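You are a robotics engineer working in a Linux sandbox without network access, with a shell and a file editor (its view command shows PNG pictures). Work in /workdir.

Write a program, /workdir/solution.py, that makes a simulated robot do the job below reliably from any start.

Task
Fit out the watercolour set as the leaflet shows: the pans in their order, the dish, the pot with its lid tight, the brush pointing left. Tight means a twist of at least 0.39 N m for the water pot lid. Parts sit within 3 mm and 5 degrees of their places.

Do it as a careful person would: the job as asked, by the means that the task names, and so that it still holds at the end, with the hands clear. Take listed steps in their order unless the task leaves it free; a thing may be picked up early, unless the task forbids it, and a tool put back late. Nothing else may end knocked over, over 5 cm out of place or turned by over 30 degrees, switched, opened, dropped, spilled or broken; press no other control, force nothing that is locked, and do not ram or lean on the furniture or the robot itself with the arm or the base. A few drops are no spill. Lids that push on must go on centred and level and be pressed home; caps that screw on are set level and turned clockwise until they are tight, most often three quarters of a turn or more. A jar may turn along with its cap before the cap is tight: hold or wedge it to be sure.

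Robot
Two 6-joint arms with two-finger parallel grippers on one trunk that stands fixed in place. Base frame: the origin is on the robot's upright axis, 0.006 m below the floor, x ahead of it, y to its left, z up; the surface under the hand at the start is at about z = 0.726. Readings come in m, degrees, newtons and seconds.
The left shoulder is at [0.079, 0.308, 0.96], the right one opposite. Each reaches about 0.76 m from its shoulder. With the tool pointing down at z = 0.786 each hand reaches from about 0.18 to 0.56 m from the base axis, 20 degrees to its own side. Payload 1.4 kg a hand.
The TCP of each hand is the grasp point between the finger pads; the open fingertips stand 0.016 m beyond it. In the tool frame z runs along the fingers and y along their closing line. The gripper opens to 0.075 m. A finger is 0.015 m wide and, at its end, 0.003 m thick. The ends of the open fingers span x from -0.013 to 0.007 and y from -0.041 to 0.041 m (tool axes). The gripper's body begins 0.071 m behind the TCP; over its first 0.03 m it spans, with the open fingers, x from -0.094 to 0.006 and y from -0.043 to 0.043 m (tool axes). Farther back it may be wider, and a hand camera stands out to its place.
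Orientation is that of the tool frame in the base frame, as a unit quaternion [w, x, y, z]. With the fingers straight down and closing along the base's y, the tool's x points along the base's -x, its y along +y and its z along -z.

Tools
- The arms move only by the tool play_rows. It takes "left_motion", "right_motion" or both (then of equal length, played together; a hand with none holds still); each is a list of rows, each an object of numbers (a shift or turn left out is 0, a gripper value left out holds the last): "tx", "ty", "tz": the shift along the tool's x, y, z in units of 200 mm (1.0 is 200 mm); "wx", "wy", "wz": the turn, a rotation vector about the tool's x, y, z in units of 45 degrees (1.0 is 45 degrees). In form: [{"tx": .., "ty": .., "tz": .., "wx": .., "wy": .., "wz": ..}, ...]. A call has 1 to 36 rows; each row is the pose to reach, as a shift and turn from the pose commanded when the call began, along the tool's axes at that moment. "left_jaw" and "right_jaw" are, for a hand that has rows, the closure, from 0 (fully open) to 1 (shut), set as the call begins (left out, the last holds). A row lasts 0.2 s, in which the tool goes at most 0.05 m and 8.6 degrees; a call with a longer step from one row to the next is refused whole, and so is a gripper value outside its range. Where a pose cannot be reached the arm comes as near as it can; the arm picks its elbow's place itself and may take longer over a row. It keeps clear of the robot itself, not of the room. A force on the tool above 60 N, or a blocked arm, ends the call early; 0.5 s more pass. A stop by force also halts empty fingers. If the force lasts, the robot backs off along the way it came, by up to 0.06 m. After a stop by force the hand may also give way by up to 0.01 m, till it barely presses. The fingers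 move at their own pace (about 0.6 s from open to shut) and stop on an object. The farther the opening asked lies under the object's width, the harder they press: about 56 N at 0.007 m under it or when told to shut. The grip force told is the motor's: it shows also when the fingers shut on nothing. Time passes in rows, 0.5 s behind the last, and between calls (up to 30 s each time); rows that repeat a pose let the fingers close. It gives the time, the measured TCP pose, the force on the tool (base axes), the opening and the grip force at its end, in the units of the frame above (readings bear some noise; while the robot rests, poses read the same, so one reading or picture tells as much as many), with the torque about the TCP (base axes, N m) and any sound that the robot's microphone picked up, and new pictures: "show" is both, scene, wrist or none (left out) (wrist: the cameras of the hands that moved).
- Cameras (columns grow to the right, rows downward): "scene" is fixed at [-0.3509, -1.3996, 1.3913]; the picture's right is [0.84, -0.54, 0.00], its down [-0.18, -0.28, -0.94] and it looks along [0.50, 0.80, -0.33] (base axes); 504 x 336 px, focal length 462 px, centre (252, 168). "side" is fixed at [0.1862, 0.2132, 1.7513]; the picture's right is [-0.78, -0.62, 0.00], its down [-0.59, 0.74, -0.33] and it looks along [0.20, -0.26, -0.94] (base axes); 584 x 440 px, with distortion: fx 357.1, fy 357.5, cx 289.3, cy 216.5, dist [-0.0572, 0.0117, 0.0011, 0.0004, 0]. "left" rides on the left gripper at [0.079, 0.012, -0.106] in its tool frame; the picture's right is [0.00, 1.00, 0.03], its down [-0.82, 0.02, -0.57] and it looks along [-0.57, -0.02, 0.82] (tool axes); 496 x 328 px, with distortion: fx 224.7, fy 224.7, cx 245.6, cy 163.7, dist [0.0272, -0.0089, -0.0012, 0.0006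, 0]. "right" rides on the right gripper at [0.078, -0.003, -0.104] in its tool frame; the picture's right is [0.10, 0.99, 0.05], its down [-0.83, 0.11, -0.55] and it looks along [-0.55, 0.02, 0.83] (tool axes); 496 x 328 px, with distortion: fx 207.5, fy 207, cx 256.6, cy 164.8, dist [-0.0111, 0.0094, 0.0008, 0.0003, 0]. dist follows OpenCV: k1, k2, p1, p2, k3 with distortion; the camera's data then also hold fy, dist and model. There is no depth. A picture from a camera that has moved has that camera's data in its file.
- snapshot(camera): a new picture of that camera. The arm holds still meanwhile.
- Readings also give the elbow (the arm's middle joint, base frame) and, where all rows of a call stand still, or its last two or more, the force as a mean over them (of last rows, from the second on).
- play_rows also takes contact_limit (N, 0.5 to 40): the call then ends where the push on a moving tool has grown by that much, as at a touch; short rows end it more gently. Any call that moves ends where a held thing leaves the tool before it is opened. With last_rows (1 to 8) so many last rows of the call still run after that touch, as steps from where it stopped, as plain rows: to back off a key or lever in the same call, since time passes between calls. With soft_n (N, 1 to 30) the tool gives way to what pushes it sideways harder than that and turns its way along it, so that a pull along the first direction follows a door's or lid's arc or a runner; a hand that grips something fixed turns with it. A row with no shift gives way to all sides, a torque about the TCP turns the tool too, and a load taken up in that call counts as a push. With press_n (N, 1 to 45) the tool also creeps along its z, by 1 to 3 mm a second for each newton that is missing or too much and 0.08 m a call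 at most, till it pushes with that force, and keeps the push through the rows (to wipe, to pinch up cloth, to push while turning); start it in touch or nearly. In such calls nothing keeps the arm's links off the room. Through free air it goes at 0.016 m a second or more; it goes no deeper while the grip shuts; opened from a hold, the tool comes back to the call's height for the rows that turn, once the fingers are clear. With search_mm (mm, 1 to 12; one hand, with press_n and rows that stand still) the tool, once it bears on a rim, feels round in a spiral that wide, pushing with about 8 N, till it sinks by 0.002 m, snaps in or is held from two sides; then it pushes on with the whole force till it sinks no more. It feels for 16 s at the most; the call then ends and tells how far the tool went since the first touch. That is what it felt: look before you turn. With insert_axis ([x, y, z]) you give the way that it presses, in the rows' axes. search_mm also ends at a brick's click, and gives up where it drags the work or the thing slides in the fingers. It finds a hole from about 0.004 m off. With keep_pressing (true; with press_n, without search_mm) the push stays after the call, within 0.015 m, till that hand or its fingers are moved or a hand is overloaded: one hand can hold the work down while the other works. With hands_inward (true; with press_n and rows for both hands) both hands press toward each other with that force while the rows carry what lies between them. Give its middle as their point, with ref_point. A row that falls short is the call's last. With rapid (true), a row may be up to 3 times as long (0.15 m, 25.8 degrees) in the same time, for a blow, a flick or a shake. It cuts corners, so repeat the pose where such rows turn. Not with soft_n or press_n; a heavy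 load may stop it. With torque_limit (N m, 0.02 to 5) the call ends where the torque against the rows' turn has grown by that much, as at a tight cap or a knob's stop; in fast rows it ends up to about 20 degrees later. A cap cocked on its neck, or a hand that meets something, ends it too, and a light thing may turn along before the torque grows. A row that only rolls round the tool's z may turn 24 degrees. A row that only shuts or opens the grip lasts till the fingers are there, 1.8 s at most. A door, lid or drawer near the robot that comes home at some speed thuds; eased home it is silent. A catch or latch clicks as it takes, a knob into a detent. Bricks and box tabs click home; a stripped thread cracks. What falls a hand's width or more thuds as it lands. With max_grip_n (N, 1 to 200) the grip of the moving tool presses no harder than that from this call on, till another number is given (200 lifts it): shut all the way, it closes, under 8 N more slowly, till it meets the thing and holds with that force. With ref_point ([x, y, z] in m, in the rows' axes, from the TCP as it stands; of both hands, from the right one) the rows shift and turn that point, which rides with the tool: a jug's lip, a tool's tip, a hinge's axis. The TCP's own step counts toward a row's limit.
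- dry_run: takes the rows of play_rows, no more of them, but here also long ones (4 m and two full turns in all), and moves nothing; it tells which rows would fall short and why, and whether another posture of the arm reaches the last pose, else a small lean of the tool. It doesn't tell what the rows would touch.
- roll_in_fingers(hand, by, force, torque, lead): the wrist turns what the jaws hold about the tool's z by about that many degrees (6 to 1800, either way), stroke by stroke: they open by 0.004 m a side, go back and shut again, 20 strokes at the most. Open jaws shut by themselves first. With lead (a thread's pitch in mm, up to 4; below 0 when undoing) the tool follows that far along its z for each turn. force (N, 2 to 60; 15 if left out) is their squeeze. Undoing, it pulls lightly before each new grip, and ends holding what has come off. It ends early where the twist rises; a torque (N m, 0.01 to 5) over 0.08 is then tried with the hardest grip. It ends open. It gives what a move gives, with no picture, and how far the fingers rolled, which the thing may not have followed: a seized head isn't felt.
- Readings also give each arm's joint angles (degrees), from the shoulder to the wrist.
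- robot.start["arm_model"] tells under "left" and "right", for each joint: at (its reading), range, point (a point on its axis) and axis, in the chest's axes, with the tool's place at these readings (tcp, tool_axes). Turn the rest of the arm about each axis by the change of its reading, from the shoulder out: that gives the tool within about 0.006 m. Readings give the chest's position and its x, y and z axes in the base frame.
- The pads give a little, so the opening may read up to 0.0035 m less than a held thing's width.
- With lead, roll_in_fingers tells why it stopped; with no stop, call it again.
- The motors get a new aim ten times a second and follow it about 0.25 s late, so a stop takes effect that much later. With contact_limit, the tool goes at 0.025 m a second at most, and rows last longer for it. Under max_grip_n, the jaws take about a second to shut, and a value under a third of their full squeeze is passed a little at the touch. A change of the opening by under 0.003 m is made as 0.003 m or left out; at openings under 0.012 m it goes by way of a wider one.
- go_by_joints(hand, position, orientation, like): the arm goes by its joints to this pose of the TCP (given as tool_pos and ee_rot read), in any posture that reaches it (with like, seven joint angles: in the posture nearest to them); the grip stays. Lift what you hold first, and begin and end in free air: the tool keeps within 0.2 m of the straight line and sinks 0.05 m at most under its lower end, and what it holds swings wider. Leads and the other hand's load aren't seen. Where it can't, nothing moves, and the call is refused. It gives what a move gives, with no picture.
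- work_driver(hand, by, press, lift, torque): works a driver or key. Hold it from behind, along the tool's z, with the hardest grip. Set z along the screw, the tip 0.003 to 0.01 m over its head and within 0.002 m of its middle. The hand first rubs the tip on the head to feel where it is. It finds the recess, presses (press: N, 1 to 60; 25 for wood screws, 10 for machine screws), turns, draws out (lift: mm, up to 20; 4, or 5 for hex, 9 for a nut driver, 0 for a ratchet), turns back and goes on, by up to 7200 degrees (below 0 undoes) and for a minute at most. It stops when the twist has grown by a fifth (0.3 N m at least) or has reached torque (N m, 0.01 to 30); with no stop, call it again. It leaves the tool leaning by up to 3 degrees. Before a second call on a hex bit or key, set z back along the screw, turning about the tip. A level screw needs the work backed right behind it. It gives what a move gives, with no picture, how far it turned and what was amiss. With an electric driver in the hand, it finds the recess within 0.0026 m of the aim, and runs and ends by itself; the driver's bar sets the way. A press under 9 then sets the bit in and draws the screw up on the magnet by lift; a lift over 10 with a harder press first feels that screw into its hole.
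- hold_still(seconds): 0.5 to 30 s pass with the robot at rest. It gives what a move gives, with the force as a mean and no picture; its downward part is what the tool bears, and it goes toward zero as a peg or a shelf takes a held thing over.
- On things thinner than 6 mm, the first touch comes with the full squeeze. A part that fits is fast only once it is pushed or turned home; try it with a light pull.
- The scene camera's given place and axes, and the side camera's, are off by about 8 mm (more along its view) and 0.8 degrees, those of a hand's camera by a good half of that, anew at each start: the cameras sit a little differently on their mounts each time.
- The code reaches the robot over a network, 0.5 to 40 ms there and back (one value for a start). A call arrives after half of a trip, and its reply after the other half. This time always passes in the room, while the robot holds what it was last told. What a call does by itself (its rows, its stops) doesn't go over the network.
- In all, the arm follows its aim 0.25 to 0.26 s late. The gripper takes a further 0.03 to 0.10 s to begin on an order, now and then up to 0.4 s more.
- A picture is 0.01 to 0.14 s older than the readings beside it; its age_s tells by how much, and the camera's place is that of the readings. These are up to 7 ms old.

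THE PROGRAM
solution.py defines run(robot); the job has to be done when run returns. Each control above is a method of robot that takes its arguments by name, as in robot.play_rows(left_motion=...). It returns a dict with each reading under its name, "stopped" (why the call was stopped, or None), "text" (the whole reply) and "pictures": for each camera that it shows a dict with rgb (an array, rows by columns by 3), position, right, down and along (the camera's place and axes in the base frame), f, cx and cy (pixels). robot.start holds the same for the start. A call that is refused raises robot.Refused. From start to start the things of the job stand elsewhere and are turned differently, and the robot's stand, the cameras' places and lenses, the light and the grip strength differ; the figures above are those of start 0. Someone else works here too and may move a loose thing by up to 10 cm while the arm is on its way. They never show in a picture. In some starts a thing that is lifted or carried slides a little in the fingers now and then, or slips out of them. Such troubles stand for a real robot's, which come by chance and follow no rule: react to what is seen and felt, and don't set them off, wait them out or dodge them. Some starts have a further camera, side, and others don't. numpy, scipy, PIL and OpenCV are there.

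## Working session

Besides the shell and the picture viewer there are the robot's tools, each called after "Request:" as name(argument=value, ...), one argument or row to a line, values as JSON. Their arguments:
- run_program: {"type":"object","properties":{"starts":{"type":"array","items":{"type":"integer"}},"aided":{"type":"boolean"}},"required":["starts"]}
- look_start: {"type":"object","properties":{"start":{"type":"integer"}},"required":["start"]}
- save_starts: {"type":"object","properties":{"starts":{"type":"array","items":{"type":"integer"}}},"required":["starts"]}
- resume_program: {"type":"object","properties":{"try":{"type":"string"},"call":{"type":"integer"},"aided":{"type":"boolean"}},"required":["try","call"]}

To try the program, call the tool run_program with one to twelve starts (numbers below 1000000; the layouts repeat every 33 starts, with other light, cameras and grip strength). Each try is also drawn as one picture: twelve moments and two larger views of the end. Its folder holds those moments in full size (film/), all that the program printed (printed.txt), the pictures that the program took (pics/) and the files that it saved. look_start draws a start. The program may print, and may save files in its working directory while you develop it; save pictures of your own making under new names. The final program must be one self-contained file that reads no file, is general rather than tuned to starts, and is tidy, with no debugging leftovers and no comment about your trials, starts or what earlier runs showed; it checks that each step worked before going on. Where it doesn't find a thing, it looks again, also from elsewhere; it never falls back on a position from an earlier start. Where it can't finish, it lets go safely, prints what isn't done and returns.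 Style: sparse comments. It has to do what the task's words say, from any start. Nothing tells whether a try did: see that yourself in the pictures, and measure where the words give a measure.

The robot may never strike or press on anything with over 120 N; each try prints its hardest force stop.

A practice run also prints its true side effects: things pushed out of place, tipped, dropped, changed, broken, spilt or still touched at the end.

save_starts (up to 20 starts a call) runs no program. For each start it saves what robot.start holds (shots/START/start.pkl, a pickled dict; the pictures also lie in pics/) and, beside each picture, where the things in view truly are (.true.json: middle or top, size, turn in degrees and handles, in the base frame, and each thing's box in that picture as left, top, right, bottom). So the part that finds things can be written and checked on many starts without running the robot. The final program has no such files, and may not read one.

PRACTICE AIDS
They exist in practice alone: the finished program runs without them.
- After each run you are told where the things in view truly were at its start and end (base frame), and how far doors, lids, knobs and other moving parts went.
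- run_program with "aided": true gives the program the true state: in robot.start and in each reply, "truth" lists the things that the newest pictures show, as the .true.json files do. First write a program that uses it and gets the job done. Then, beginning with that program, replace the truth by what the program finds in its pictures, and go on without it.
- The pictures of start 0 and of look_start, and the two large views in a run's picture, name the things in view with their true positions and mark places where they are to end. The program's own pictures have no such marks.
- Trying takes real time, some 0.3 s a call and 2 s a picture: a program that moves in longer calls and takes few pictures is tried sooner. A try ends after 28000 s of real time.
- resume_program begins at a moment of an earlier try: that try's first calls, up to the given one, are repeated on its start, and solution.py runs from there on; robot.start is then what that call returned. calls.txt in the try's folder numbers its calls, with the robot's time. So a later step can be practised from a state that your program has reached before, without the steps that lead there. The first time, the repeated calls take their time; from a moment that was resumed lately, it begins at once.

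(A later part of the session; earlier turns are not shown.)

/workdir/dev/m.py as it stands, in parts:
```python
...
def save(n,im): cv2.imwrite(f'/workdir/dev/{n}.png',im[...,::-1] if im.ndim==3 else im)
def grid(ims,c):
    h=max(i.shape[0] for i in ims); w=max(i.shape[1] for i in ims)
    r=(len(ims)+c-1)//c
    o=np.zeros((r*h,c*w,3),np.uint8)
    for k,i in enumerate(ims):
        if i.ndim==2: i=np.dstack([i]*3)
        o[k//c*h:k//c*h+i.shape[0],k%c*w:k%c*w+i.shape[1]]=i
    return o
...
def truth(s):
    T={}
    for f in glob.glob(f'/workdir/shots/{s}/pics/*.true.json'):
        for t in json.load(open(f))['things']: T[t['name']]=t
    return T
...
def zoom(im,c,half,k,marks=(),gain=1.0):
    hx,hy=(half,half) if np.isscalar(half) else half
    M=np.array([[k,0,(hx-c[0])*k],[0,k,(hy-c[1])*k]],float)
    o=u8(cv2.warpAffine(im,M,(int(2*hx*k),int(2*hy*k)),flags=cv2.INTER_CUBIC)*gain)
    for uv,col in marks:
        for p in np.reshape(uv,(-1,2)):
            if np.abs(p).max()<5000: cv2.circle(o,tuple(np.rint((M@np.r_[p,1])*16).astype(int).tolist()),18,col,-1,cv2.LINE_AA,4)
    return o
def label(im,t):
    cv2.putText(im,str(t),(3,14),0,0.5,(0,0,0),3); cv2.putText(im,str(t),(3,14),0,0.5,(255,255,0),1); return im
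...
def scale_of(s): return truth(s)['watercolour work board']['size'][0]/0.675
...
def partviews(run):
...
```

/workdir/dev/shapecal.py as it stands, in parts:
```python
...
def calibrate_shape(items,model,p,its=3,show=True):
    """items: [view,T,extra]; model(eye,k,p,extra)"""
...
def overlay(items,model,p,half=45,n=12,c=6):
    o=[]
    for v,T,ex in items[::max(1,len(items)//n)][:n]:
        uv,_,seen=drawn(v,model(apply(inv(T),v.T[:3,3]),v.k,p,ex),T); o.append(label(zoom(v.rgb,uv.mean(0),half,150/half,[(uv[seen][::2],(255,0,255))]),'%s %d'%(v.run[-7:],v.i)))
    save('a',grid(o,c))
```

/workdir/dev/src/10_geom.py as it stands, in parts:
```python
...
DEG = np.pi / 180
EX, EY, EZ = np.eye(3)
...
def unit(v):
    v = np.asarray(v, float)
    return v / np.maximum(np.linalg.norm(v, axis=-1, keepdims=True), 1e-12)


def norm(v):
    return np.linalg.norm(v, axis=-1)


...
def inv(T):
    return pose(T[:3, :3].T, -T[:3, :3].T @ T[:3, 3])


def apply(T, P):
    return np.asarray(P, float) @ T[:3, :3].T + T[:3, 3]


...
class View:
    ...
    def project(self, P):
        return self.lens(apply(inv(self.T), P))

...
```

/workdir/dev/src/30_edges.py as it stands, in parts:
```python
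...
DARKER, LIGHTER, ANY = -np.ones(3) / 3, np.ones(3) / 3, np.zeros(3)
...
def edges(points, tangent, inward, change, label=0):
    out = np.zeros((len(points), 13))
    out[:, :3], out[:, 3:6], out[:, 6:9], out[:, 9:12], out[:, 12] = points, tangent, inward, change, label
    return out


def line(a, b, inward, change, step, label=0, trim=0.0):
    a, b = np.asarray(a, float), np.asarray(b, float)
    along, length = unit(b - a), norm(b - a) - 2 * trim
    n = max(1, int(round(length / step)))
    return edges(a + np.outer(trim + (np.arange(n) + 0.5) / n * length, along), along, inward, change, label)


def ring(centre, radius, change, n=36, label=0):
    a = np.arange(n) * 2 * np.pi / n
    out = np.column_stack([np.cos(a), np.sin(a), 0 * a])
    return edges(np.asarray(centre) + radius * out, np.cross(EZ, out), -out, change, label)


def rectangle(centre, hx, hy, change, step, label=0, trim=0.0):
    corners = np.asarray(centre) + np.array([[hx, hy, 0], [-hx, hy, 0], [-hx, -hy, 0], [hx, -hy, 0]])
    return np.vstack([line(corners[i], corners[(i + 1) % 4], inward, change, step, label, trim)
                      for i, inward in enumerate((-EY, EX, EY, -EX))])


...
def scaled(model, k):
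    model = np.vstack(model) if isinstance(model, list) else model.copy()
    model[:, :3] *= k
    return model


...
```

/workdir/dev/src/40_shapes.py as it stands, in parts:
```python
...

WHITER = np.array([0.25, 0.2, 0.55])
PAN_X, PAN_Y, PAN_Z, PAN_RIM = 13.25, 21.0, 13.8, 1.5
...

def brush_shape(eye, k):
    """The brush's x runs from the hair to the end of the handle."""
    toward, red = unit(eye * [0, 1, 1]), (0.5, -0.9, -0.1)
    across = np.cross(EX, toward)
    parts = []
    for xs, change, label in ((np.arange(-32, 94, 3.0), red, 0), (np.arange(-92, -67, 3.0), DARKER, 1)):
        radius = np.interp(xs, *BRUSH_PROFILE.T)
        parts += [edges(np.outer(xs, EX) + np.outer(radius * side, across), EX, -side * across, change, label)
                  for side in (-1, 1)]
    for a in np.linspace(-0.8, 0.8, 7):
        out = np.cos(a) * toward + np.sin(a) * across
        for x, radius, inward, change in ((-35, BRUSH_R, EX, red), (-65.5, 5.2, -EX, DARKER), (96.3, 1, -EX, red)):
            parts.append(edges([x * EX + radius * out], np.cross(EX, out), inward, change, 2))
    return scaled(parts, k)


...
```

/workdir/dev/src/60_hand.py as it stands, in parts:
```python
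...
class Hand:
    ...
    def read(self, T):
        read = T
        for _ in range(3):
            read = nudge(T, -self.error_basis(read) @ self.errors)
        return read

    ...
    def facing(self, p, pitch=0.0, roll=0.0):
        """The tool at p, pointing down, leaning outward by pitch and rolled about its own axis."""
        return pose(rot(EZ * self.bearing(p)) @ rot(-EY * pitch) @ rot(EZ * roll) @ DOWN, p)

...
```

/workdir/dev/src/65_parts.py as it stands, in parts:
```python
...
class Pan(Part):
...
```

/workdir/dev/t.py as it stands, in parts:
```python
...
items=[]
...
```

```bash
cd /workdir/dev && cat m.py show.py ed.py shapecal.py t.py tplan.py; ls /workdir /workdir/runs 2>/dev/null | head -60
```

```text
import pickle, numpy as np, cv2, sys
def load(s): return pickle.load(open(f'/workdir/shots/{s}/start.pkl','rb'))
def save(n,im): cv2.imwrite(f'/workdir/dev/{n}.png',im[...,::-1] if im.ndim==3 else im)
def grid(ims,c):
    h=max(i.shape[0] for i in ims); w=max(i.shape[1] for i in ims)
    r=(len(ims)+c-1)//c
    o=np.zeros((r*h,c*w,3),np.uint8)
    for k,i in enumerate(ims):
        if i.ndim==2: i=np.dstack([i]*3)
        o[k//c*h:k//c*h+i.shape[0],k%c*w:k%c*w+i.shape[1]]=i
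    return o
import json,glob
def truth(s):
    T={}
    for f in glob.glob(f'/workdir/shots/{s}/pics/*.true.json'):
        for t in json.load(open(f))['things']: T[t['name']]=t
    return T
np.set_printoptions(precision=3,suppress=True,linewidth=170)
def src(*names):
    return '\n\n'.join(open(f).read() for f in sorted(glob.glob('/workdir/dev/src/*.py')) if not names or any(n in f for n in names))
for _f in sorted(glob.glob('/workdir/dev/src/*.py')): exec(compile(open(_f).read(),_f,'exec'))
def log(run): return pickle.load(open(glob.glob(f'/workdir/runs/{run}*/log.pkl')[0],'rb'))
def u8(a): return np.clip(a,0,255).astype(np.uint8)
def readT(r,h): return pose(from_quaternion(r[h+'_ee_rot']),r[h+'_tool_pos'])
def zoom(im,c,half,k,marks=(),gain=1.0):
    hx,hy=(half,half) if np.isscalar(half) else half
    M=np.array([[k,0,(hx-c[0])*k],[0,k,(hy-c[1])*k]],float)
    o=u8(cv2.warpAffine(im,M,(int(2*hx*k),int(2*hy*k)),flags=cv2.INTER_CUBIC)*gain)
    for uv,col in marks:
        for p in np.reshape(uv,(-1,2)):
            if np.abs(p).max()<5000: cv2.circle(o,tuple(np.rint((M@np.r_[p,1])*16).astype(int).tolist()),18,col,-1,cv2.LINE_AA,4)
    return o
def label(im,t):
    cv2.putText(im,str(t),(3,14),0,0.5,(0,0,0),3); cv2.putText(im,str(t),(3,14),0,0.5,(255,255,0),1); return im
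def gridlines(im,xs,ys,step=0.01):
    for a,ax in ((xs,0),(ys,1)):
        for g in np.arange(np.ceil(min(a)/step),np.floor(max(a)/step)+1)*step:
            i=int(np.argmin(abs(a-g)))
            if ax==0: im[::4,i]=(255,0,0); cv2.putText(im,'%d'%round(g*1000),(i+1,10),0,0.35,(0,0,255))
            else: im[i,::4]=(255,0,0); cv2.putText(im,'%d'%round(g*1000),(1,i-1),0,0.35,(0,0,255))
    return im
U=np.array([MM]*3+[DEG]*3)
def calviews(run):
    L=log(run); out=[]
    for h in('left','right'):
        rs=[r for r in L[1:] if r['hand']==h]
        op=[r for r in rs if r[h+'_finger_gap']>0.074]
        pic=dict(op[0]['pictures'][h]); pic['rgb']=u8(np.mean([r['pictures'][h]['rgb'] for r in op if r['tag']!='holder'],0))
        v=View(pic); v.T=inv(readT(op[0],h))@v.T; g=op[0][h+'_finger_gap']
        mv=np.array(list(itertools.product(*[np.arange(-10,11)*MM]*3)))
        T=shift(mv[sweep(v,finger_shape(g),np.eye(4),mv).argmax()])
        f=fit_pose(v,lambda e:finger_shape(g),T,U*[4,4,4,.3,.3,.3]); M=inv(f.T)@v.T
        for r in rs:
            u=View(r['pictures'][h]); u.tool=readT(r,h); u.T=u.tool@M; u.M=M; u.r=r; u.hand=h; u.tag=r['tag']; u.gap=r[h+'_finger_gap']
            blank_gripper(u,u.tool,u.gap); out.append(u)
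    return L[0],out
def scale_of(s): return truth(s)['watercolour work board']['size'][0]/0.675
def rundir(run): return sorted(glob.glob(f'/workdir/runs/*{run}'))[-1]
def recs(run):
    L=pickle.load(open(rundir(run)+'/log.pkl','rb')); return L[0],L[1:]
def mkview(st,r):
    v=View(dict(st['pictures'][r['hand']],rgb=cv2.imdecode(r['png'],1))); v.T=r['T']; v.tool=r['tool']; v.gap=r['gap']; v.reading=r['reading']; blank_gripper(v,v.tool,v.gap); return v
def note(*a): pass
def aligned_truth(s,H,k):
    TT=truth(s%33); t=TT['walnut paint holder']
    A=pose(rot(EZ*heading(H)),H[:3,3])@inv(pose(rot(EZ*t['yaw']*DEG),np.array(t['centre'])+EZ*3.7*k)); out={}
    for n,t in TT.items():
        if 'size' in t: out[n]=(A@pose(rot(EZ*t['yaw']*DEG),np.array(t['centre'])+EZ*t['size'][2]/2*('brush' not in n)),t['tilt'])
    return out
def replay(s):
    st,L=recs('010_start%d'%s); H,k=L[0]['H'],L[0]['k']
    class R: start=st
    hands={n:Hand(R,n) for n in('left','right')}; V=[]
    for r in L:
        v=mkview(st,r); h=v.hand=hands[r['hand']]; h.mount=r['mount']; v.eye=None; v.grazing=[]; V.append(v)
    return list(hands.values()),V,H,k
def calibrated(s):
    hands,V,H,k=replay(s); H,B,k,E=pickle.load(open('/workdir/dev/calib.pkl','rb'))[s]
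    for h,e in zip(hands,E): h.errors=e
    return hands,[v.hand.locate(v) for v in V],H,B,k
def bench(s):
    hands,V,H,B,k=calibrated(s); b=Bench(hands[0].robot); b.hands,b.holder,b.board,b.k=hands,H,B,k
    for v in V: v.found={}
    for h in hands: h.white=np.median([v.white for v in V[:12] if v.hand is h])
    return b,V
def partviews(run):
    st,L=recs(run); txt=open(rundir(run)+'/notes.txt').read().split('\n'); k=scale_of(int(run.split('start')[1])%33)*MM; out=[]
    for l in txt:
        g=re.match(r'#(\d+) (\w+ pan|dish|pot|lid|brush) ([\d.]+) ',l)
        if g:
            r=L[int(g[1])]; v=mkview(st,r); v.i=int(g[1]); v.name=g[2]; v.k=k; v.fits=r['fits']; v.run=run; v.r=r
            v.held=r['reply'][r['hand']+'_finger_force']>8
            if v.held: v.free[:]=1; blank_gripper(v,v.tool,v.gap+6*MM)
            out.append(v)
    return out
# show.py RUN idx,idx,a-b [zoom half-width] [n = no marks] -> dev/a.png
from m import *
st,L=recs(sys.argv[1]); idx=[]
for t in sys.argv[2].split(','):
    a=[int(x) for x in t.split('-')]; idx+=range(a[0],a[-1]+1)
z=int(sys.argv[3]) if len(sys.argv)>3 else 0; o=[]
cols=[(255,255,0),(0,255,255),(255,0,255),(0,255,0)]
for i in idx:
    if i>=len(L): break
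    r=L[i]; v=mkview(st,r); mk=[(f[0],cols[j%4]) for j,f in enumerate(r['fits'][-4:])] if len(sys.argv)<5 else []
    o.append(label(zoom(v.rgb,v.project(apply(v.tool,[0,0,0.016])),(z,z*0.75),210/z,mk) if z else zoom(v.rgb,(248,150),(248,150),0.9,mk),'%d %s'%(i,r['hand'][0])))
save('a',grid(o,min(4,len(o))))
def sub(path,*pairs):
    path=path if '/' in path else __import__('glob').glob('/workdir/dev/src/*%s*'%path)[0]
    s=open(path).read()
    for a,b in zip(pairs[::2],pairs[1::2]):
        assert s.count(a)==1,(s.count(a),a)
        s=s.replace(a,b)
    open(path,'w').write(s)
from m import *
def calibrate_shape(items,model,p,its=3,show=True):
    """items: [view,T,extra]; model(eye,k,p,extra)"""
    p=np.array(p,float)
    for it in range(its):
        A=np.eye(len(p))*1.0; g=np.zeros(len(p)); R={}; sup=[]
        for item in items:
            v,T,ex=item; f=fit_pose(v,lambda e:model(e,v.k,p,ex),T,spread(6,4),3*MM if it==0 else 0,reaches=(4,3,2,1.5,1.5))
            if f.support<0.55: continue
            item[1]=T=f.T; eye=apply(inv(T),v.T[:3,3]); mo=model(eye,v.k,p,ex); sup.append(f.support)
            tg,n,stg,con,seen=find_edges(v,mo,T,2); res=lambda T,mo:np.sum((tg-v.project(apply(T,mo[:,:3])))*n,1)+BLEED*con
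            e=res(T,mo); w=np.minimum(stg/0.07,1)*(stg>0.012)/(1+(e/0.6)**2)/0.36
            Jp=[]
            for i in range(len(p)):
                m2=model(eye,v.k,p+np.eye(len(p))[i]*1e-4,ex); Jp.append((res(T,m2)-e)/1e-4 if len(m2)==len(mo) else 0*e)
            Jp=np.array(Jp).T; Jt=np.column_stack([(res(nudge(T,d*1e-6),mo)-e)/1e-6 for d in np.eye(6)]+[con])
            C=np.linalg.inv(Jt.T@(Jt*w[:,None])+np.diag(1/np.r_[spread(6,1),0.1]**2)); B=Jp.T@(Jt*w[:,None])
            A+=Jp.T@(Jp*w[:,None])-B@C@B.T; g+=Jp.T@(w*e)-B@C@(Jt.T@(w*e))
            for l in np.unique(mo[:,12]):
                i=(mo[:,12]==l)&seen
                if i.any(): R.setdefault(int(l),[]).append((np.sum((w*e)[i])/(w[i].sum()+1e-6),np.mean((np.abs(e[i])<0.9)&(stg[i]>0.021))))
        p-=np.linalg.solve(A,g); print('p',p.round(2),'n',len(sup),'support',np.mean(sup).round(2))
    for l,a in sorted(R.items()): print(' label',l,'mean',np.mean(a,0).round(2),'std',np.std(a,0)[0].round(2))
    return p
def overlay(items,model,p,half=45,n=12,c=6):
    o=[]
    for v,T,ex in items[::max(1,len(items)//n)][:n]:
        uv,_,seen=drawn(v,model(apply(inv(T),v.T[:3,3]),v.k,p,ex),T); o.append(label(zoom(v.rgb,uv.mean(0),half,150/half,[(uv[seen][::2],(255,0,255))]),'%s %d'%(v.run[-7:],v.i)))
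    save('a',grid(o,c))
from shapecal import *
def model(eye,k,p,ink):
    rx,ry,up,h=p; e=eye/k
    paint=rectangle((0,0,0),13.52-rx,21.22-ry,ink,1.6,0,1.5); f=facing(paint,e); paint[f>0,2]=-up
    paint[:,12]=np.where(np.abs(f)<0.35,1,np.where(f>0,0,2))
    top=rectangle((0,0,-up),13.52,21.22,WHITER,2.2,3,2); f=facing(top,e); near=f>0
    top[:,12]=np.where(np.abs(f)<0.35,4,np.where(near,3,5)); top[near,2]=-h
    parts=[paint,top[f>-0.45]]
    for sx,sy in itertools.product((-1,1),repeat=2):
        a,b=sx*e[0]>13.52,sy*e[1]>21.22
        if a!=b: parts.append(line((sx*13.52,sy*21.22,-up),(sx*13.52,sy*21.22,-13.95),-sy*EY if a else -sx*EX,WHITER,1.6,6,1.5))
    return scaled(parts,k)
items=[]
for s in (0,1,3,6):
    n={}
    for v in partviews('015_start%d'%s):
        if 'pan' in v.name and v.fits[0][1]>0.8:
            key=(v.name,v.held,len(v.fits)); n[key]=n.get(key,0)+1
            if n[key]<=3: items.append([v,v.fits[0][2],Pan(v.name.split()[0]).ink])
p=calibrate_shape(items,model,[1.45,1.45,1.0,13.95],4); overlay(items,model,p,n=18)
from m import *
import m,time
def truebench(s):
    class R: start=load(s)
    b=Planner(R); T=truth(s); b.k=k=scale_of(s)*MM
    t=T['watercolour work board']; b.board=pose(rot(EZ*(t['yaw']+90)*DEG),(*t['centre'][:2],t['foot_top_z'][0]+8.8*k))
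    t=T['walnut paint holder']; b.holder=pose(rot(EZ*t['yaw']*DEG),np.array(t['centre'])+EZ*3.7*k)
    for i,p in enumerate(b.parts):
        t=T[{'dish':'mixing dish','pot':'water pot','lid':'water pot lid','brush':'red paint brush'}.get(p.name) or p.paint+' paint pan']
        p.T=pose(rot(EZ*t['yaw']*DEG),np.array(t['centre'])+EZ*t['size'][2]/2*(p is not b.brush))
        if i<8: p.rim=pocket_middle(i)
    return b
if __name__=='__main__':
  for s in range(int(sys.argv[1]),int(sys.argv[2])):
    b=truebench(s); t0=time.time(); out=[]
    def nt(*a): out.append('%s%d%s:%.1f%s'%(a[6][0],round(a[8]),'n' if 20<a[10]<30 else '',a[2],'>' if a[11] is not False else ' '))
    m.note=nt
    for p in b.parts:
        try:
            for _ in range(3):
                h,g,tool,spot=b.plan(p)
                if spot is None: break
                p.T=spot
        except Trouble: out.append('FAIL-%s '%p.name)
        p.T=b.holder@p.seat(b.k)
    print(s,''.join(out),'%.0fs'%(time.time()-t0),flush=True)
/workdir:
dev
pics
runs
shots
solution.py
start0

/workdir/runs:
003_start0
004_start1
005_start3
005_start5
005_start8
005_start9
006_start8
007_start8
008_start41
008_start74
009_start41
010_start0
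010_start1
010_start10
010_start2
010_start3
010_start4
010_start5
010_start6
010_start7
010_start9
011_start33
011_start34
011_start35
012_start33
012_start35
012_start36
013_start35
014_start2
015_start0
015_start1
015_start3
015_start6
```

View /workdir/start0/pics/000_side.png

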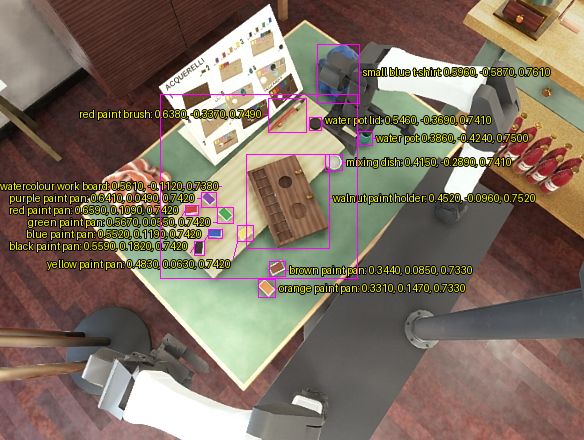

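```bash
cd /workdir/dev && time python t.py; python - <<'E'
from m import *
T=truth(0)
for n,t in T.items():
    if 'pan' in n and 'yellow' not in n: continue
    print(n,{k:v for k,v in t.items() if k not in('name','box')})
print(scale_of(0))
E
```

```text
p [ 1.78  1.72  0.86 13.14] n 115 support 0.92
p [ 1.87  1.76  0.63 12.82] n 115 support 0.97
p [ 1.9   1.75  0.43 12.67] n 115 support 0.98
p [ 1.91  1.73  0.27 12.58] n 115 support 0.98
 label 0 mean [-0.01  1.  ] std 0.09
 label 1 mean [0.01 0.99] std 0.16
 label 2 mean [0.02 0.96] std 0.1
 label 3 mean [0.07 0.93] std 0.32
 label 4 mean [-0.11  0.98] std 0.25
 label 5 mean [-0.64  1.  ] std 0.0
 label 6 mean [0.07 0.96] std 0.13
walnut paint holder {'centre': [0.452, -0.096, 0.752], 'size': [0.259, 0.163, 0.033], 'yaw': -30.0, 'tilt': 0, 'foot_top_z': [0.735, 0.768]}
yellow paint pan {'centre': [0.483, 0.063, 0.742], 'size': [0.026, 0.041, 0.013], 'yaw': -14.0, 'tilt': 0, 'foot_top_z': [0.735, 0.748]}
mixing dish {'centre': [0.415, -0.289, 0.741], 'size': [0.05, 0.05, 0.017], 'yaw': -68.0, 'tilt': 16, 'foot_top_z': [0.724, 0.758]}
water pot {'centre': [0.386, -0.424, 0.75], 'size': [0.041, 0.041, 0.046], 'yaw': -176.0, 'tilt': 0, 'foot_top_z': [0.726, 0.773]}
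red paint brush {'centre': [0.638, -0.337, 0.749], 'size': [0.185, 0.011, 0.011], 'yaw': 85.0, 'tilt': 0, 'foot_top_z': [0.744, 0.755]}
water pot lid {'centre': [0.546, -0.369, 0.741], 'size': [0.042, 0.042, 0.012], 'yaw': 166.0, 'tilt': 0, 'foot_top_z': [0.735, 0.747]}
watercolour work board {'centre': [0.561, -0.112, 0.738], 'size': [0.649, 0.241, 0.022], 'yaw': -95.0, 'tilt': 0, 'foot_top_z': [0.726, 0.749]}
small blue t-shirt {'centre': [0.596, -0.587, 0.761], 'corners': [[0.566, -0.483, 0.732], [0.491, -0.56, 0.74], [0.609, -0.698, 0.735], [0.696, -0.619, 0.728]], 'top_z': 0.847, 'own_corners': [[0.528, -0.58, 0.728], [0.584, -0.584, 0.728], [0.617, -0.682, 0.728], [0.545, -0.5, 0.732]], 'lies_open': 0.21, 'neck': [0.687, -0.599, 0.728]}
0.9614814814814815
real	0m9.514s
user	0m9.064s
sys	0m0.609s
```

```bash
cd /workdir/dev && sed -i 's/p=calibrate_shape(items,model,\[1.45,1.45,1.0,13.95\],4); overlay(items,model,p,n=18)/p=calibrate_shape(items,model,[1.9,1.7,0.0,12.5],8); overlay(items,model,p,half=40,n=12,c=4)/' t.py && python t.py
```

```text
p [ 1.9   1.7  -0.03 12.44] n 115 support 0.97
p [ 1.9   1.7  -0.04 12.43] n 115 support 0.98
p [ 1.91  1.7  -0.06 12.42] n 115 support 0.98
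p [ 1.91  1.7  -0.07 12.41] n 115 support 0.98
p [ 1.91  1.7  -0.08 12.41] n 115 support 0.98
p [ 1.91  1.7  -0.08 12.41] n 115 support 0.98
p [ 1.91  1.69 -0.09 12.41] n 115 support 0.98
p [ 1.91  1.69 -0.09 12.41] n 115 support 0.98
 label 0 mean [-0.02  1.  ] std 0.08
 label 1 mean [0.   0.99] std 0.15
 label 2 mean [0.   0.96] std 0.1
 label 3 mean [0.09 0.92] std 0.33
 label 4 mean [-0.05  0.98] std 0.25
 label 5 mean [-0.46  1.  ] std 0.0
 label 6 mean [0.05 0.96] std 0.12
```

View /workdir/dev/a.png

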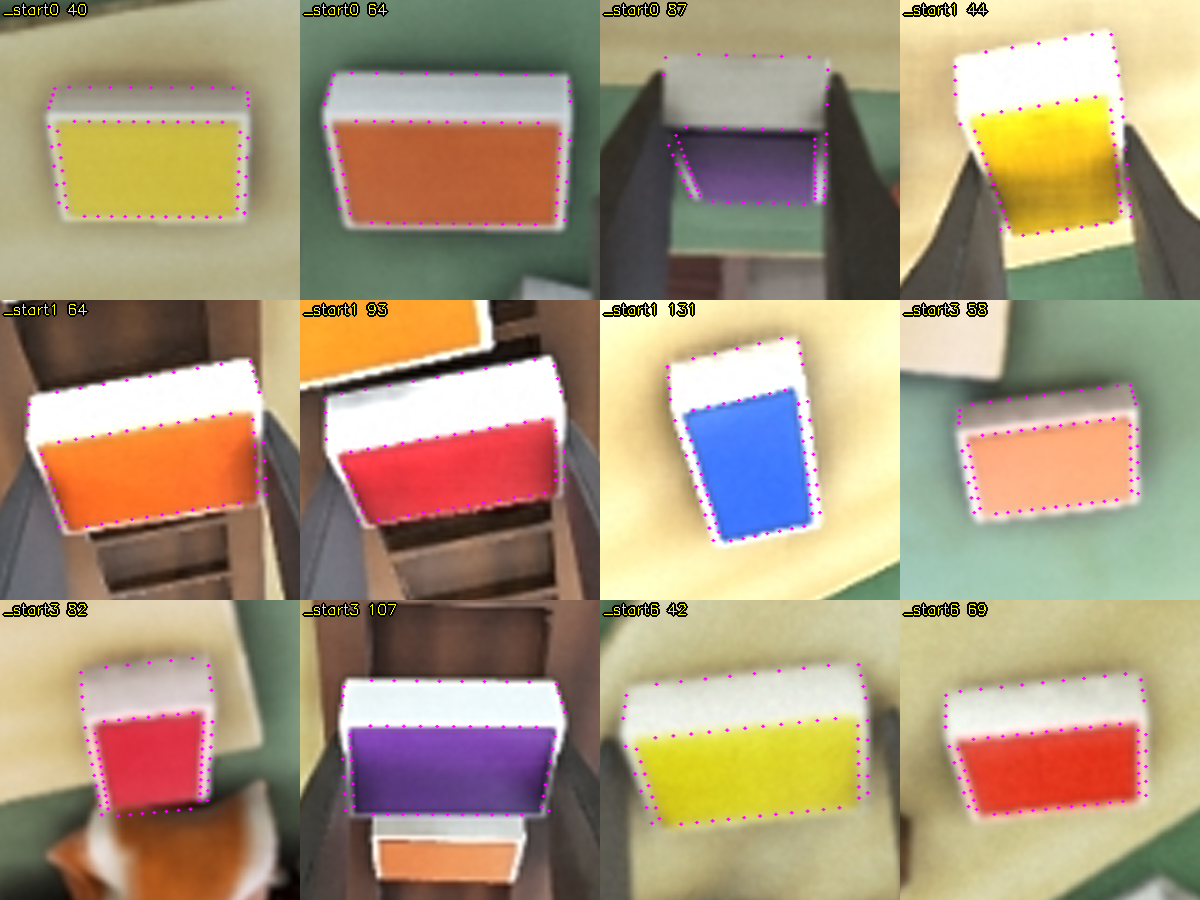

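```bash
cd /workdir/dev && cat > t2.py <<'E'
from shapecal import *
def model(eye,k,p,ink):
    rx,ry,up,h,t,hx=p; e=eye/k
    paint=rectangle((0,0,0),hx-rx,21.22-ry,ink,1.6,0,1.5); f=facing(paint,e); paint[f>0,2]=-up
    paint[:,12]=np.where(np.abs(f)<0.35,1,np.where(f>0,0,2))
    top=rectangle((0,0,-up),hx,21.22,WHITER,2.2,3,2); f=facing(top,e); near=f>0.05
    top[:,12]=np.where(np.abs(f)<0.35,4,np.where(near,3,5)); top[near,2]=-h; top[near,:3]+=t*top[near,6:9]
    parts=[paint,top[f>-0.45]]
    for sx,sy in itertools.product((-1,1),repeat=2):
        a,b=sx*e[0]>13.52,sy*e[1]>21.22
        if a!=b: parts.append(line((sx*hx,sy*21.22,0),(sx*(hx-t),sy*(21.22-t),-13),-sy*EY if a else -sx*EX,WHITER,1.6,6,1.5))
    return scaled(parts,k)
items=[]
for s in (0,1,3,6):
    n={}
    for v in partviews('015_start%d'%s):
        if 'pan' in v.name and v.fits[0][1]>0.8:
            key=(v.name,v.held,len(v.fits)); n[key]=n.get(key,0)+1
            if n[key]<=3: items.append([v,v.fits[0][2],Pan(v.name.split()[0]).ink])
p=calibrate_shape(items,model,[1.9,1.7,0.0,13,0.5,13.52],6)
E
python t2.py; python - <<'E'
from m import *
a=[]
for s in range(20):
    T=truth(s); k=scale_of(s)
    a.append([k]+[np.mean([np.diff(t['foot_top_z'])[0] for n,t in T.items() if 'pan' in n and t['tilt']==0])*1000/k])
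print(np.array(a).T)
E
```

```text
p [ 1.97  1.79  0.14 12.79  0.36 13.54] n 115 support 0.97
p [ 2.    1.82  0.21 12.74  0.31 13.55] n 115 support 0.98
p [ 2.01  1.83  0.25 12.74  0.3  13.55] n 115 support 0.98
p [ 2.01  1.83  0.28 12.75  0.31 13.55] n 115 support 0.98
p [ 2.01  1.84  0.3  12.75  0.31 13.55] n 115 support 0.98
p [ 2.02  1.84  0.31 12.76  0.32 13.55] n 115 support 0.98
 label 0 mean [-0.02  1.  ] std 0.08
 label 1 mean [0.01 0.99] std 0.15
 label 2 mean [0.   0.96] std 0.1
 label 3 mean [0.08 0.93] std 0.31
 label 4 mean [0.02 0.97] std 0.25
 label 5 mean [-0.49  1.  ] std 0.0
 label 6 mean [0.02 0.97] std 0.15
[[ 0.961  0.978  0.996  0.97   1.003  0.97   1.034  1.025  1.037  0.999  1.027  0.997  0.985  1.021  1.003  1.019  0.96   0.961  0.964  1.033]
 [13.781 14.026 14.063 14.299 13.959 13.912 13.539 14.632 14.464 14.021 14.61  14.042 14.211 13.716 13.959 13.735 14.583 13.818 13.627 13.558]]
```

```bash
cd /workdir/dev && cat > t3.py <<'E'
from shapecal import *
o=[]
for s in (0,1,3,6):
    for v in partviews('015_start%d'%s):
        if 'pan' in v.name and v.fits[0][1]>0.6:
            T=v.fits[0][2]; e=apply(inv(T),v.T[:3,3]); th=np.arccos(unit(e)[2])/DEG
            o.append((th,s,v,T))
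o.sort(key=lambda a:-a[0]); ims=[]
for th,s,v,T in o[:16:2]:
    ims.append(label(zoom(v.rgb,v.project(apply(T,[0,0,-0.007])),34,5),'%d %d %.0f'%(s,v.i,th)))
save('a',grid(ims,4))
E
python t3.py
```

```text
(no output)
```

View /workdir/dev/a.png

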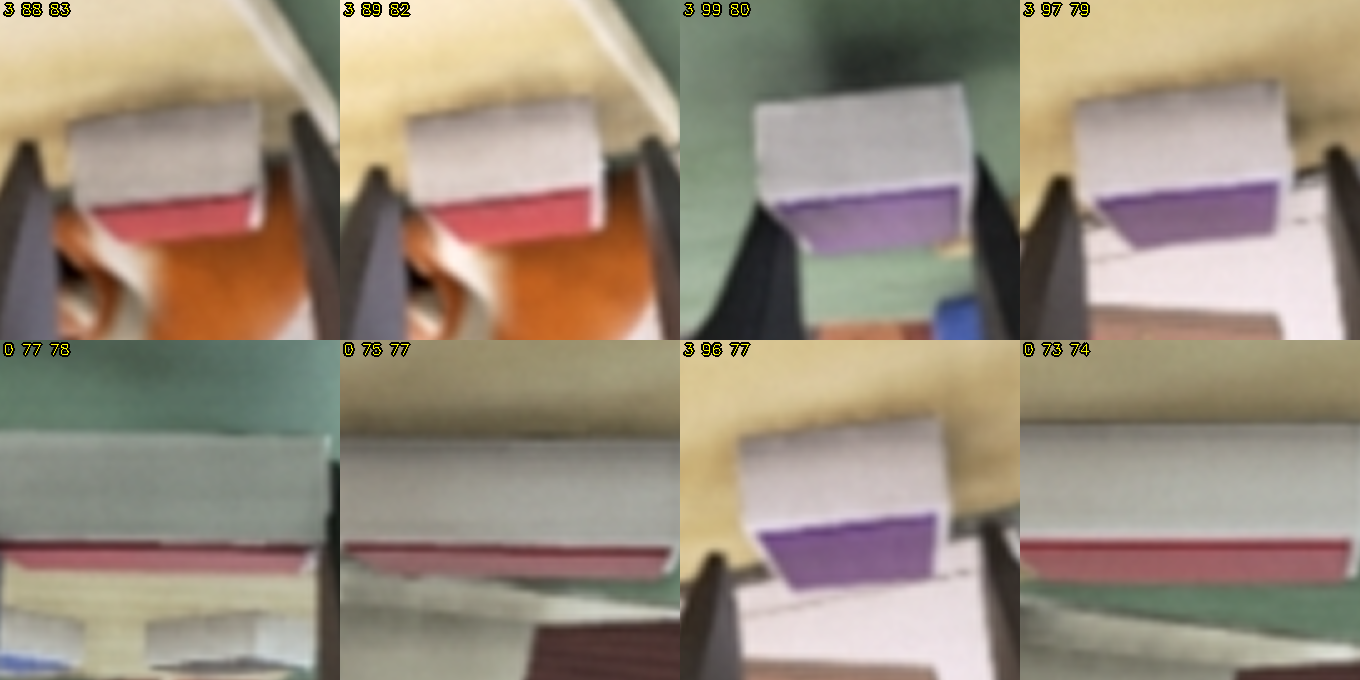

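```bash
cd /workdir/dev && cat > t3.py <<'E'
from shapecal import *
ims=[]
for nm in ('dish','pot','brush'):
    o=[]
    for s in (0,1,3,6):
        o+=[(s,v) for v in partviews('015_start%d'%s) if nm==v.name]
    print(nm,len(o))
    for s,v in [o[int(i)] for i in np.linspace(0,len(o)-1,6)]:
        T=v.fits[0][2]; h=50 if nm!='brush' else 125
        ims.append(label(zoom(v.rgb,v.project(apply(T,[0,0,-0.012])),h,125/h),'%d %d'%(s,v.i)))
save('a',grid(ims,6))
E
python t3.py; grep -v -E "^#[0-9]+ (holder|assign)" ../runs/015_start3/notes.txt | sed -n 3,48p | cut -c1-170
```

```text
dish 54
pot 62
brush 33
#39 PART yellow pan call 142
#39 plan yellow pan 2.28 0.526 inf 0.23 left pitch 20 width 25.9 [329.04 79.89 732.69]
#40 yellow pan 1 70 [11.28 5.08 1.28 -0. -0. 0.15] loose 1 [ 1.61 -0.27 -1.52 0.08 -2.22 0.11]
#40 plan yellow pan 2.42 0.614 inf 0.23 left pitch 28 width 25.9 [393.74 97.58 732.69]
#41 yellow pan 1 70 [-7.75 -3.53 -1.54 -0. -0. 0.15] loose 1 [ 0.77 -0.18 -0.6 0.68 -1.28 0.1 ]
#41 plan yellow pan 2.42 0.614 inf 0.23 left pitch 28 width 25.9 [393.74 97.58 732.69]
#42 yellow pan 1 70 [-1.97 -3.14 -0.47 -0. -0. -0.38] loose 1 [ 1.05 -0.25 -0.83 0.33 -1.41 0.06]
#42 reach 17 [ 0.47 -3.92 -35.95 -0.05 -0.65 -0.62]
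#43 yellow pan 1 70 [-1.51 -1.52 -1.86 -0. -0. -0.03] loose 1 [ 1.13 -0.25 -0.59 -0.18 -1.28 0.15]
#43 reach 17 [-2.84 -1.9 -8.73 0.15 0.5 -0.25]
#44 yellow pan 1 70 [ 0.71 0.45 0.04 -0. -0. 0.02] loose 1 [ 1.23 -0.24 -0.57 -0.65 -1.3 0.09]
#44 reach 17 [ 0.95 1.21 1.07 -0.1 -0.16 -0.03]
#45 yellow pan 1 70 [ 0.03 1.22 0.26 -0. -0.01 0.16] loose 1 [ 1.14 -0.24 -0.54 -0.26 -1.25 0.13]
#45 reach 17 [-0.27 1.34 0.6 -0.06 -0.06 0.01]
#45 reach 0 [ -0.27 1.34 -16.4 -0.06 -0.06 0.01]
#46 yellow pan 1 70 [-1.43 1.71 1.01 -0. -0. 0.23] loose 1 [ 0.4 -0.09 -0.17 0. -0.36 0.05]
#46 reach 0 [-1.16 1.62 0.43 -0.05 0.05 0.36]
#46 gap 25.4 25.9
#47 yellow pan 0.805 33 [-0.07 -0.4 1.21 -0. -0. -1.36] loose 0.724 [-0.02 -0.21 0.07 -0.77 -0.1 0.61]
#48 yellow pan 1 30 [ 0.97 -1.26 -0.96 0. 0. 1.04] loose 1 [ 0.1 0.04 -0.01 -0.42 1.09 -0.66]
#49 yellow pan 1 70 [-1.16 1.18 2.04 -0. -0. 1.17] loose 1 [ 0.3 -0.8 -0.5 -0.99 -0.12 0.09]
#49 plan yellow pan 0.32 0.09 0.23 0.23 right pitch 20 width 41 False
#50 yellow pan 1 70 [ 3.29 3.26 -1.85 -0. 0. 0.6 ] loose 1 [-0.3 -0.17 0.37 -0.34 1.17 0.03]
#50 reach 17 [ 5.05 3.71 -43.66 0.12 -0.4 0.04]
#51 yellow pan 1 70 [ 0.11 -0.89 1.28 -0. 0. -0.46] loose 1 [-0.4 -0.16 0.34 -0.8 0.5 -0.32]
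#51 reach 17 [-0.07 -0.62 1.07 0.15 -0.18 -0.15]
#51 reach 0 [ -0.07 -0.62 -15.93 0.15 -0.18 -0.15]
#52 yellow pan 0.614 43 [-1.37 -0.1 0.47 -0. -0. 0.12] loose 0.6 [ 0.17 0.1 0.14 0.26 -1.56 -0.32]
#52 reach 0 [-2.3 -1.25 -0.14 -0.22 0.32 0.04]
#53 yellow pan 0.581 36 [-1.94 -0.18 2.36 -0. -0. -0. ] loose 0.557 [-0.6 -0.24 0.66 -0.5 -1.15 -1.03]
#53 reach 0 [-1.74 1.61 5.47 0.2 -0.03 0.08]
#54 yellow pan 0.58 40 [ 0.23 2.17 -0.72 -0. -0. 0.58] loose 0.565 [ 0.79 0.41 0.66 3.5 -6.19 0.82]
#54 reach 0 [-0.34 1.28 3.06 0.07 0.04 0.65]
#55 yellow pan 0.686 48 [-0.89 -0.34 0.71 0. 0. 0.17] loose 0.643 [ 0.61 0.28 0.36 2.73 -3.97 0.63]
#55 reach 0 [-1.27 0.65 0.42 -0.2 0.21 0.78]
#55 gap 40.3 41
#56 yellow pan 0.5 22 [ 0.36 0.16 0.07 -0. -0. 0.29] loose 0.545 [ -0.48 -0.41 3.58 7.84 -16.14 0.48]
#56 TROUBLE the yellow pan isn't where it was
#57 PART orange pan call 224
#57 plan orange pan 1.53 0.00222 inf 0.0319 left pitch 10 width 41 [299.62 85.76 732.69]
#58 orange pan 1 70 [-7.39 -1.18 -3.55 -0. 0. -0.81] loose 1 [-0. 0.19 -0.29 0.08 0.12 0.06]
#58 reach 17 [ -6.08 -0.37 -44.74 0.2 -0.33 -0.53]
#59 orange pan 1 70 [ 0.58 -0.65 0.29 0. 0. -0.4 ] loose 1 [ 0.09 -0. 0.01 0.24 1.75 1.11]
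#59 reach 17 [-1.13 -0.46 -1.13 0.17 0.32 -0.87]
#59 reach 0 [ -1.13 -0.46 -18.13 0.17 0.32 -0.87]
#60 orange pan 1 70 [0.32 0.02 0.84 0. 0. 0.2 ] loose 1 [ 0.11 -0.39 0.36 -0.15 2.01 1.44]
```

View /workdir/dev/a.png

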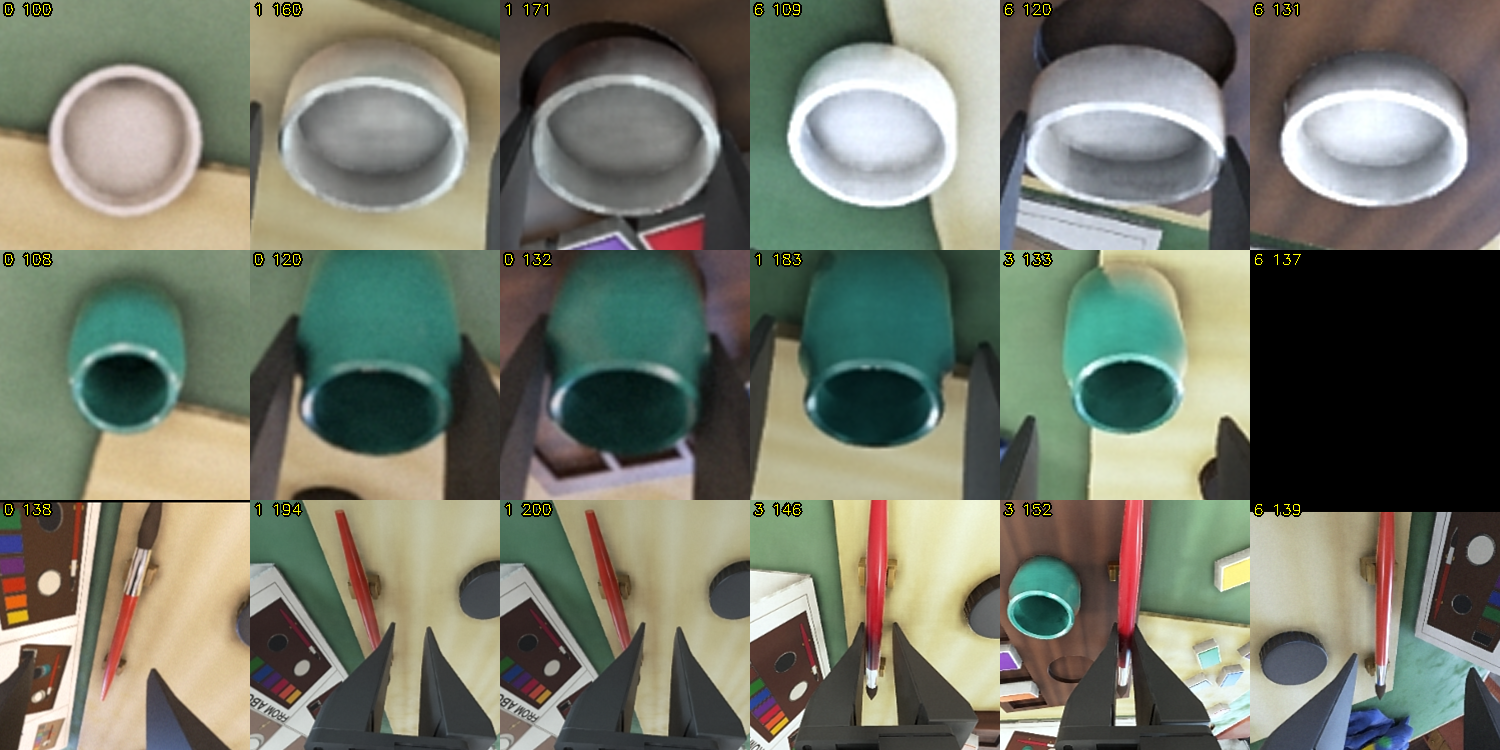

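```bash
cd /workdir/dev && python - <<'E'
from ed import sub
s=open('src/40_shapes.py').read()
a=s.index('WHITER = np'); b=s.index('def brush_shape')
new='''WHITER, TEALER = np.array([0.25, 0.2, 0.55]), np.array([-1.0, 0.3, 0.6])
PAN_X, PAN_Y, PAN_Z = 13.52, 21.22, 13.6
DISH_R, DISH_Z = 26.04, 17.36
LID_R, LID_Z = 21.6, 12.53
POT_R, POT_Z = 21.22, 48.2
DISH_PROFILE = np.array([[0.5, 25.8], [2, DISH_R], [16.8, DISH_R]])  # depth under the top, radius
LID_PROFILE = np.array([[0.3, LID_R], [LID_Z, LID_R]])
POT_PROFILE = np.array([[1.5, 18.0], [8, 19.3], [14, 20.6], [20, POT_R], [30, POT_R], [38, 20.4], [47.5, 18.0]])
BRUSH_R = 5.55
BRUSH_PROFILE = np.array([[-96.3, 0.2], [-88, 3.0], [-80, 4.8], [-72, 5.5], [-65.5, 5.2], [-35, BRUSH_R],
                          [45, BRUSH_R], [70, 4.3], [96.3, 2.4]])
BOARD_X, BOARD_Y, BOARD_Z = 125.0, 337.5, 8.8


def paint_shape(eye, k, ink):
    paint = rectangle((0, 0, 0), 11.52, 19.38, ink, 1.6, 0, 1.5)
    paint[facing(paint, eye / k) > 0, 2] = -0.3
    return scaled(paint, k)


def pan_shape(eye, k, ink):
    shell = rectangle((0, 0, -0.3), PAN_X, PAN_Y, WHITER, 2.2, 1, 2)
    wall = facing(shell, eye / k)
    shell[wall > 0.05, :3] += 0.3 * shell[wall > 0.05, 6:9] - 12.45 * EZ
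    parts = [shell[wall > -0.45]]
    for sx, sy in itertools.product((-1, 1), repeat=2):
        shows_side, shows_end = sx * eye[0] > PAN_X * k, sy * eye[1] > PAN_Y * k
        if shows_side != shows_end:
            parts.append(line((sx * PAN_X, sy * PAN_Y, 0), (sx * (PAN_X - 0.3), sy * (PAN_Y - 0.3), -13),
                              -sy * EY if shows_side else -sx * EX, WHITER, 1.6, 2, 1.5))
    return np.vstack([paint_shape(eye, k, ink), scaled(parts, k)])


def silhouette(profile, eye, change, n=72):
    """The outline of a turned body, as seen from somewhere above it."""
    depth = np.linspace(profile[0, 0], profile[-1, 0], 40)
    radius = np.interp(depth, *profile.T)
    out = ring((0, 0, 0), 1, ANY, 180)[np.arange(181) % 180, :3]
    i = np.argmax((radius - (out @ eye)[:, None]) / (max(eye[2], 1) + depth), 1)
    P = out * radius[i, None] - np.outer(depth[i], EZ)
    walked = np.r_[0, np.cumsum(norm(np.cross(np.diff(P, axis=0), unit(eye))))]
    at = lambda t: np.column_stack([np.interp((np.arange(n) + t) / n * walked[-1], walked, c) for c in P.T])
    return edges(at(0.5), unit(at(1) - at(0)), -unit(at(0.5) * [1, 1, 0]), change, 1)


def dish_shape(eye, k):
    lip = ring((0, 0, -0.5), 25.6, WHITER, 60)
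    return scaled([ring((0, 0, -0.5), 22.2, -WHITER, 60), lip[facing(lip, eye / k) > 0.2],
                   silhouette(DISH_PROFILE, eye / k, WHITER)], k)


def lid_shape(eye, k):
    return scaled(silhouette(LID_PROFILE, eye / k, DARKER), k)


def pot_shape(eye, k):
    return scaled([ring((0, 0, -1), 14.3, DARKER, 48), silhouette(POT_PROFILE, eye / k, TEALER)], k)


'''
open('old_shapes.txt','w').write(s[a:b])
open('src/40_shapes.py','w').write(s[:a]+new+s[b:])
E
cat > t.py <<'E'
from shapecal import *
def items(nm,lim=0.6):
    out=[]
    for s in (0,1,3,6):
        out+=[[v,v.fits[0][2],None] for v in partviews('015_start%d'%s) if v.name==nm and v.fits[0][1]>lim]
    return out
def dish(eye,k,p,x):
    lip = ring((0, 0, -0.5), p[0], WHITER, 60,2); l0=ring((0, 0, -0.5), 25.6, WHITER, 60,2)
    s=silhouette(np.array([[0.5,p[2]],[2,DISH_R],[10,p[5]],[p[4],p[3]]]), eye / k, WHITER); s[:,12]=np.where(s[:,2]>-2.5,3,np.where(s[:,2]<-15,5,4))
    i=ring((0, 0, -0.5), p[1], -WHITER, 60); i[facing(l0,eye/k)>0,12]=1
    return scaled([i, lip[facing(l0, eye / k) > 0.2],s], k)
def pot(eye,k,p,x):
    s=silhouette(np.array([[1.5,p[1]],[8,p[2]],[14,p[3]],[20,POT_R],[30,p[4]],[38,p[5]],[47.5,p[6]]]), eye / k, TEALER); s[:,12]=2+(-s[:,2]+6)//10
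    i=ring((0, 0, p[7]), p[0], DARKER, 48); i[facing(i,eye/k)>0,12]=1
    return scaled([i,s], k)
if sys.argv[1]=='dish':
    I=items('dish'); p=calibrate_shape(I,dish,[25.6,22.2,25.8,26,16.8,26],5); overlay(I,dish,p,50,12,4)
else:
    I=items('pot'); p=calibrate_shape(I,pot,[14.3,18,19.3,20.6,21.2,20.4,18,-1],5); overlay(I,pot,p,60,12,4)
E
python t.py dish; cp a.png b.png; python t.py pot; python -c "
import cv2,numpy as np
a=cv2.imread('a.png');b=cv2.imread('b.png');cv2.imwrite('a.png',cv2.resize(np.hstack([b,a]),None,fx=0.7,fy=0.7,interpolation=cv2.INTER_AREA))"
```

```text
p [25.73 22.59 25.95 26.02 16.55 25.83] n 49 support 0.8
p [25.8  22.78 26.06 25.94 16.52 25.65] n 49 support 0.84
p [25.84 22.85 26.09 25.86 16.51 25.65] n 49 support 0.85
p [25.86 22.88 26.1  25.82 16.51 25.65] n 49 support 0.85
p [25.86 22.89 26.1  25.81 16.49 25.65] n 49 support 0.85
 label 0 mean [0.04 0.83] std 0.08
 label 1 mean [-0.04  0.92] std 0.12
 label 2 mean [-0.05  0.84] std 0.24
 label 3 mean [-0.01  0.87] std 0.08
 label 4 mean [0.13 0.79] std 0.24
 label 5 mean [0.12 0.79] std 0.28
p [14.61 17.84 16.53 20.39 20.89 20.4  18.03 -0.81] n 56 support 0.76
p [14.68 17.83 16.53 20.06 20.79 20.39 18.09 -0.63] n 55 support 0.8
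p [14.7  17.8  16.53 19.63 20.81 20.41 18.22 -0.54] n 56 support 0.8
p [14.68 17.8  16.53 18.7  20.79 20.41 18.32 -0.39] n 56 support 0.8
p [14.66 17.83 16.53 18.7  20.78 20.46 18.45 -0.21] n 57 support 0.8
 label 0 mean [-0.03  0.62] std 0.12
 label 1 mean [0.   0.96] std 0.06
 label 2 mean [-0.    0.97] std 0.1
 label 3 mean [0.83 0.29] std 0.55
 label 4 mean [0.04 0.79] std 0.24
 label 5 mean [0.   0.96] std 0.26
 label 6 mean [0.02 0.91] std 0.2
 label 7 mean [0.03 0.61] std 0.19
```

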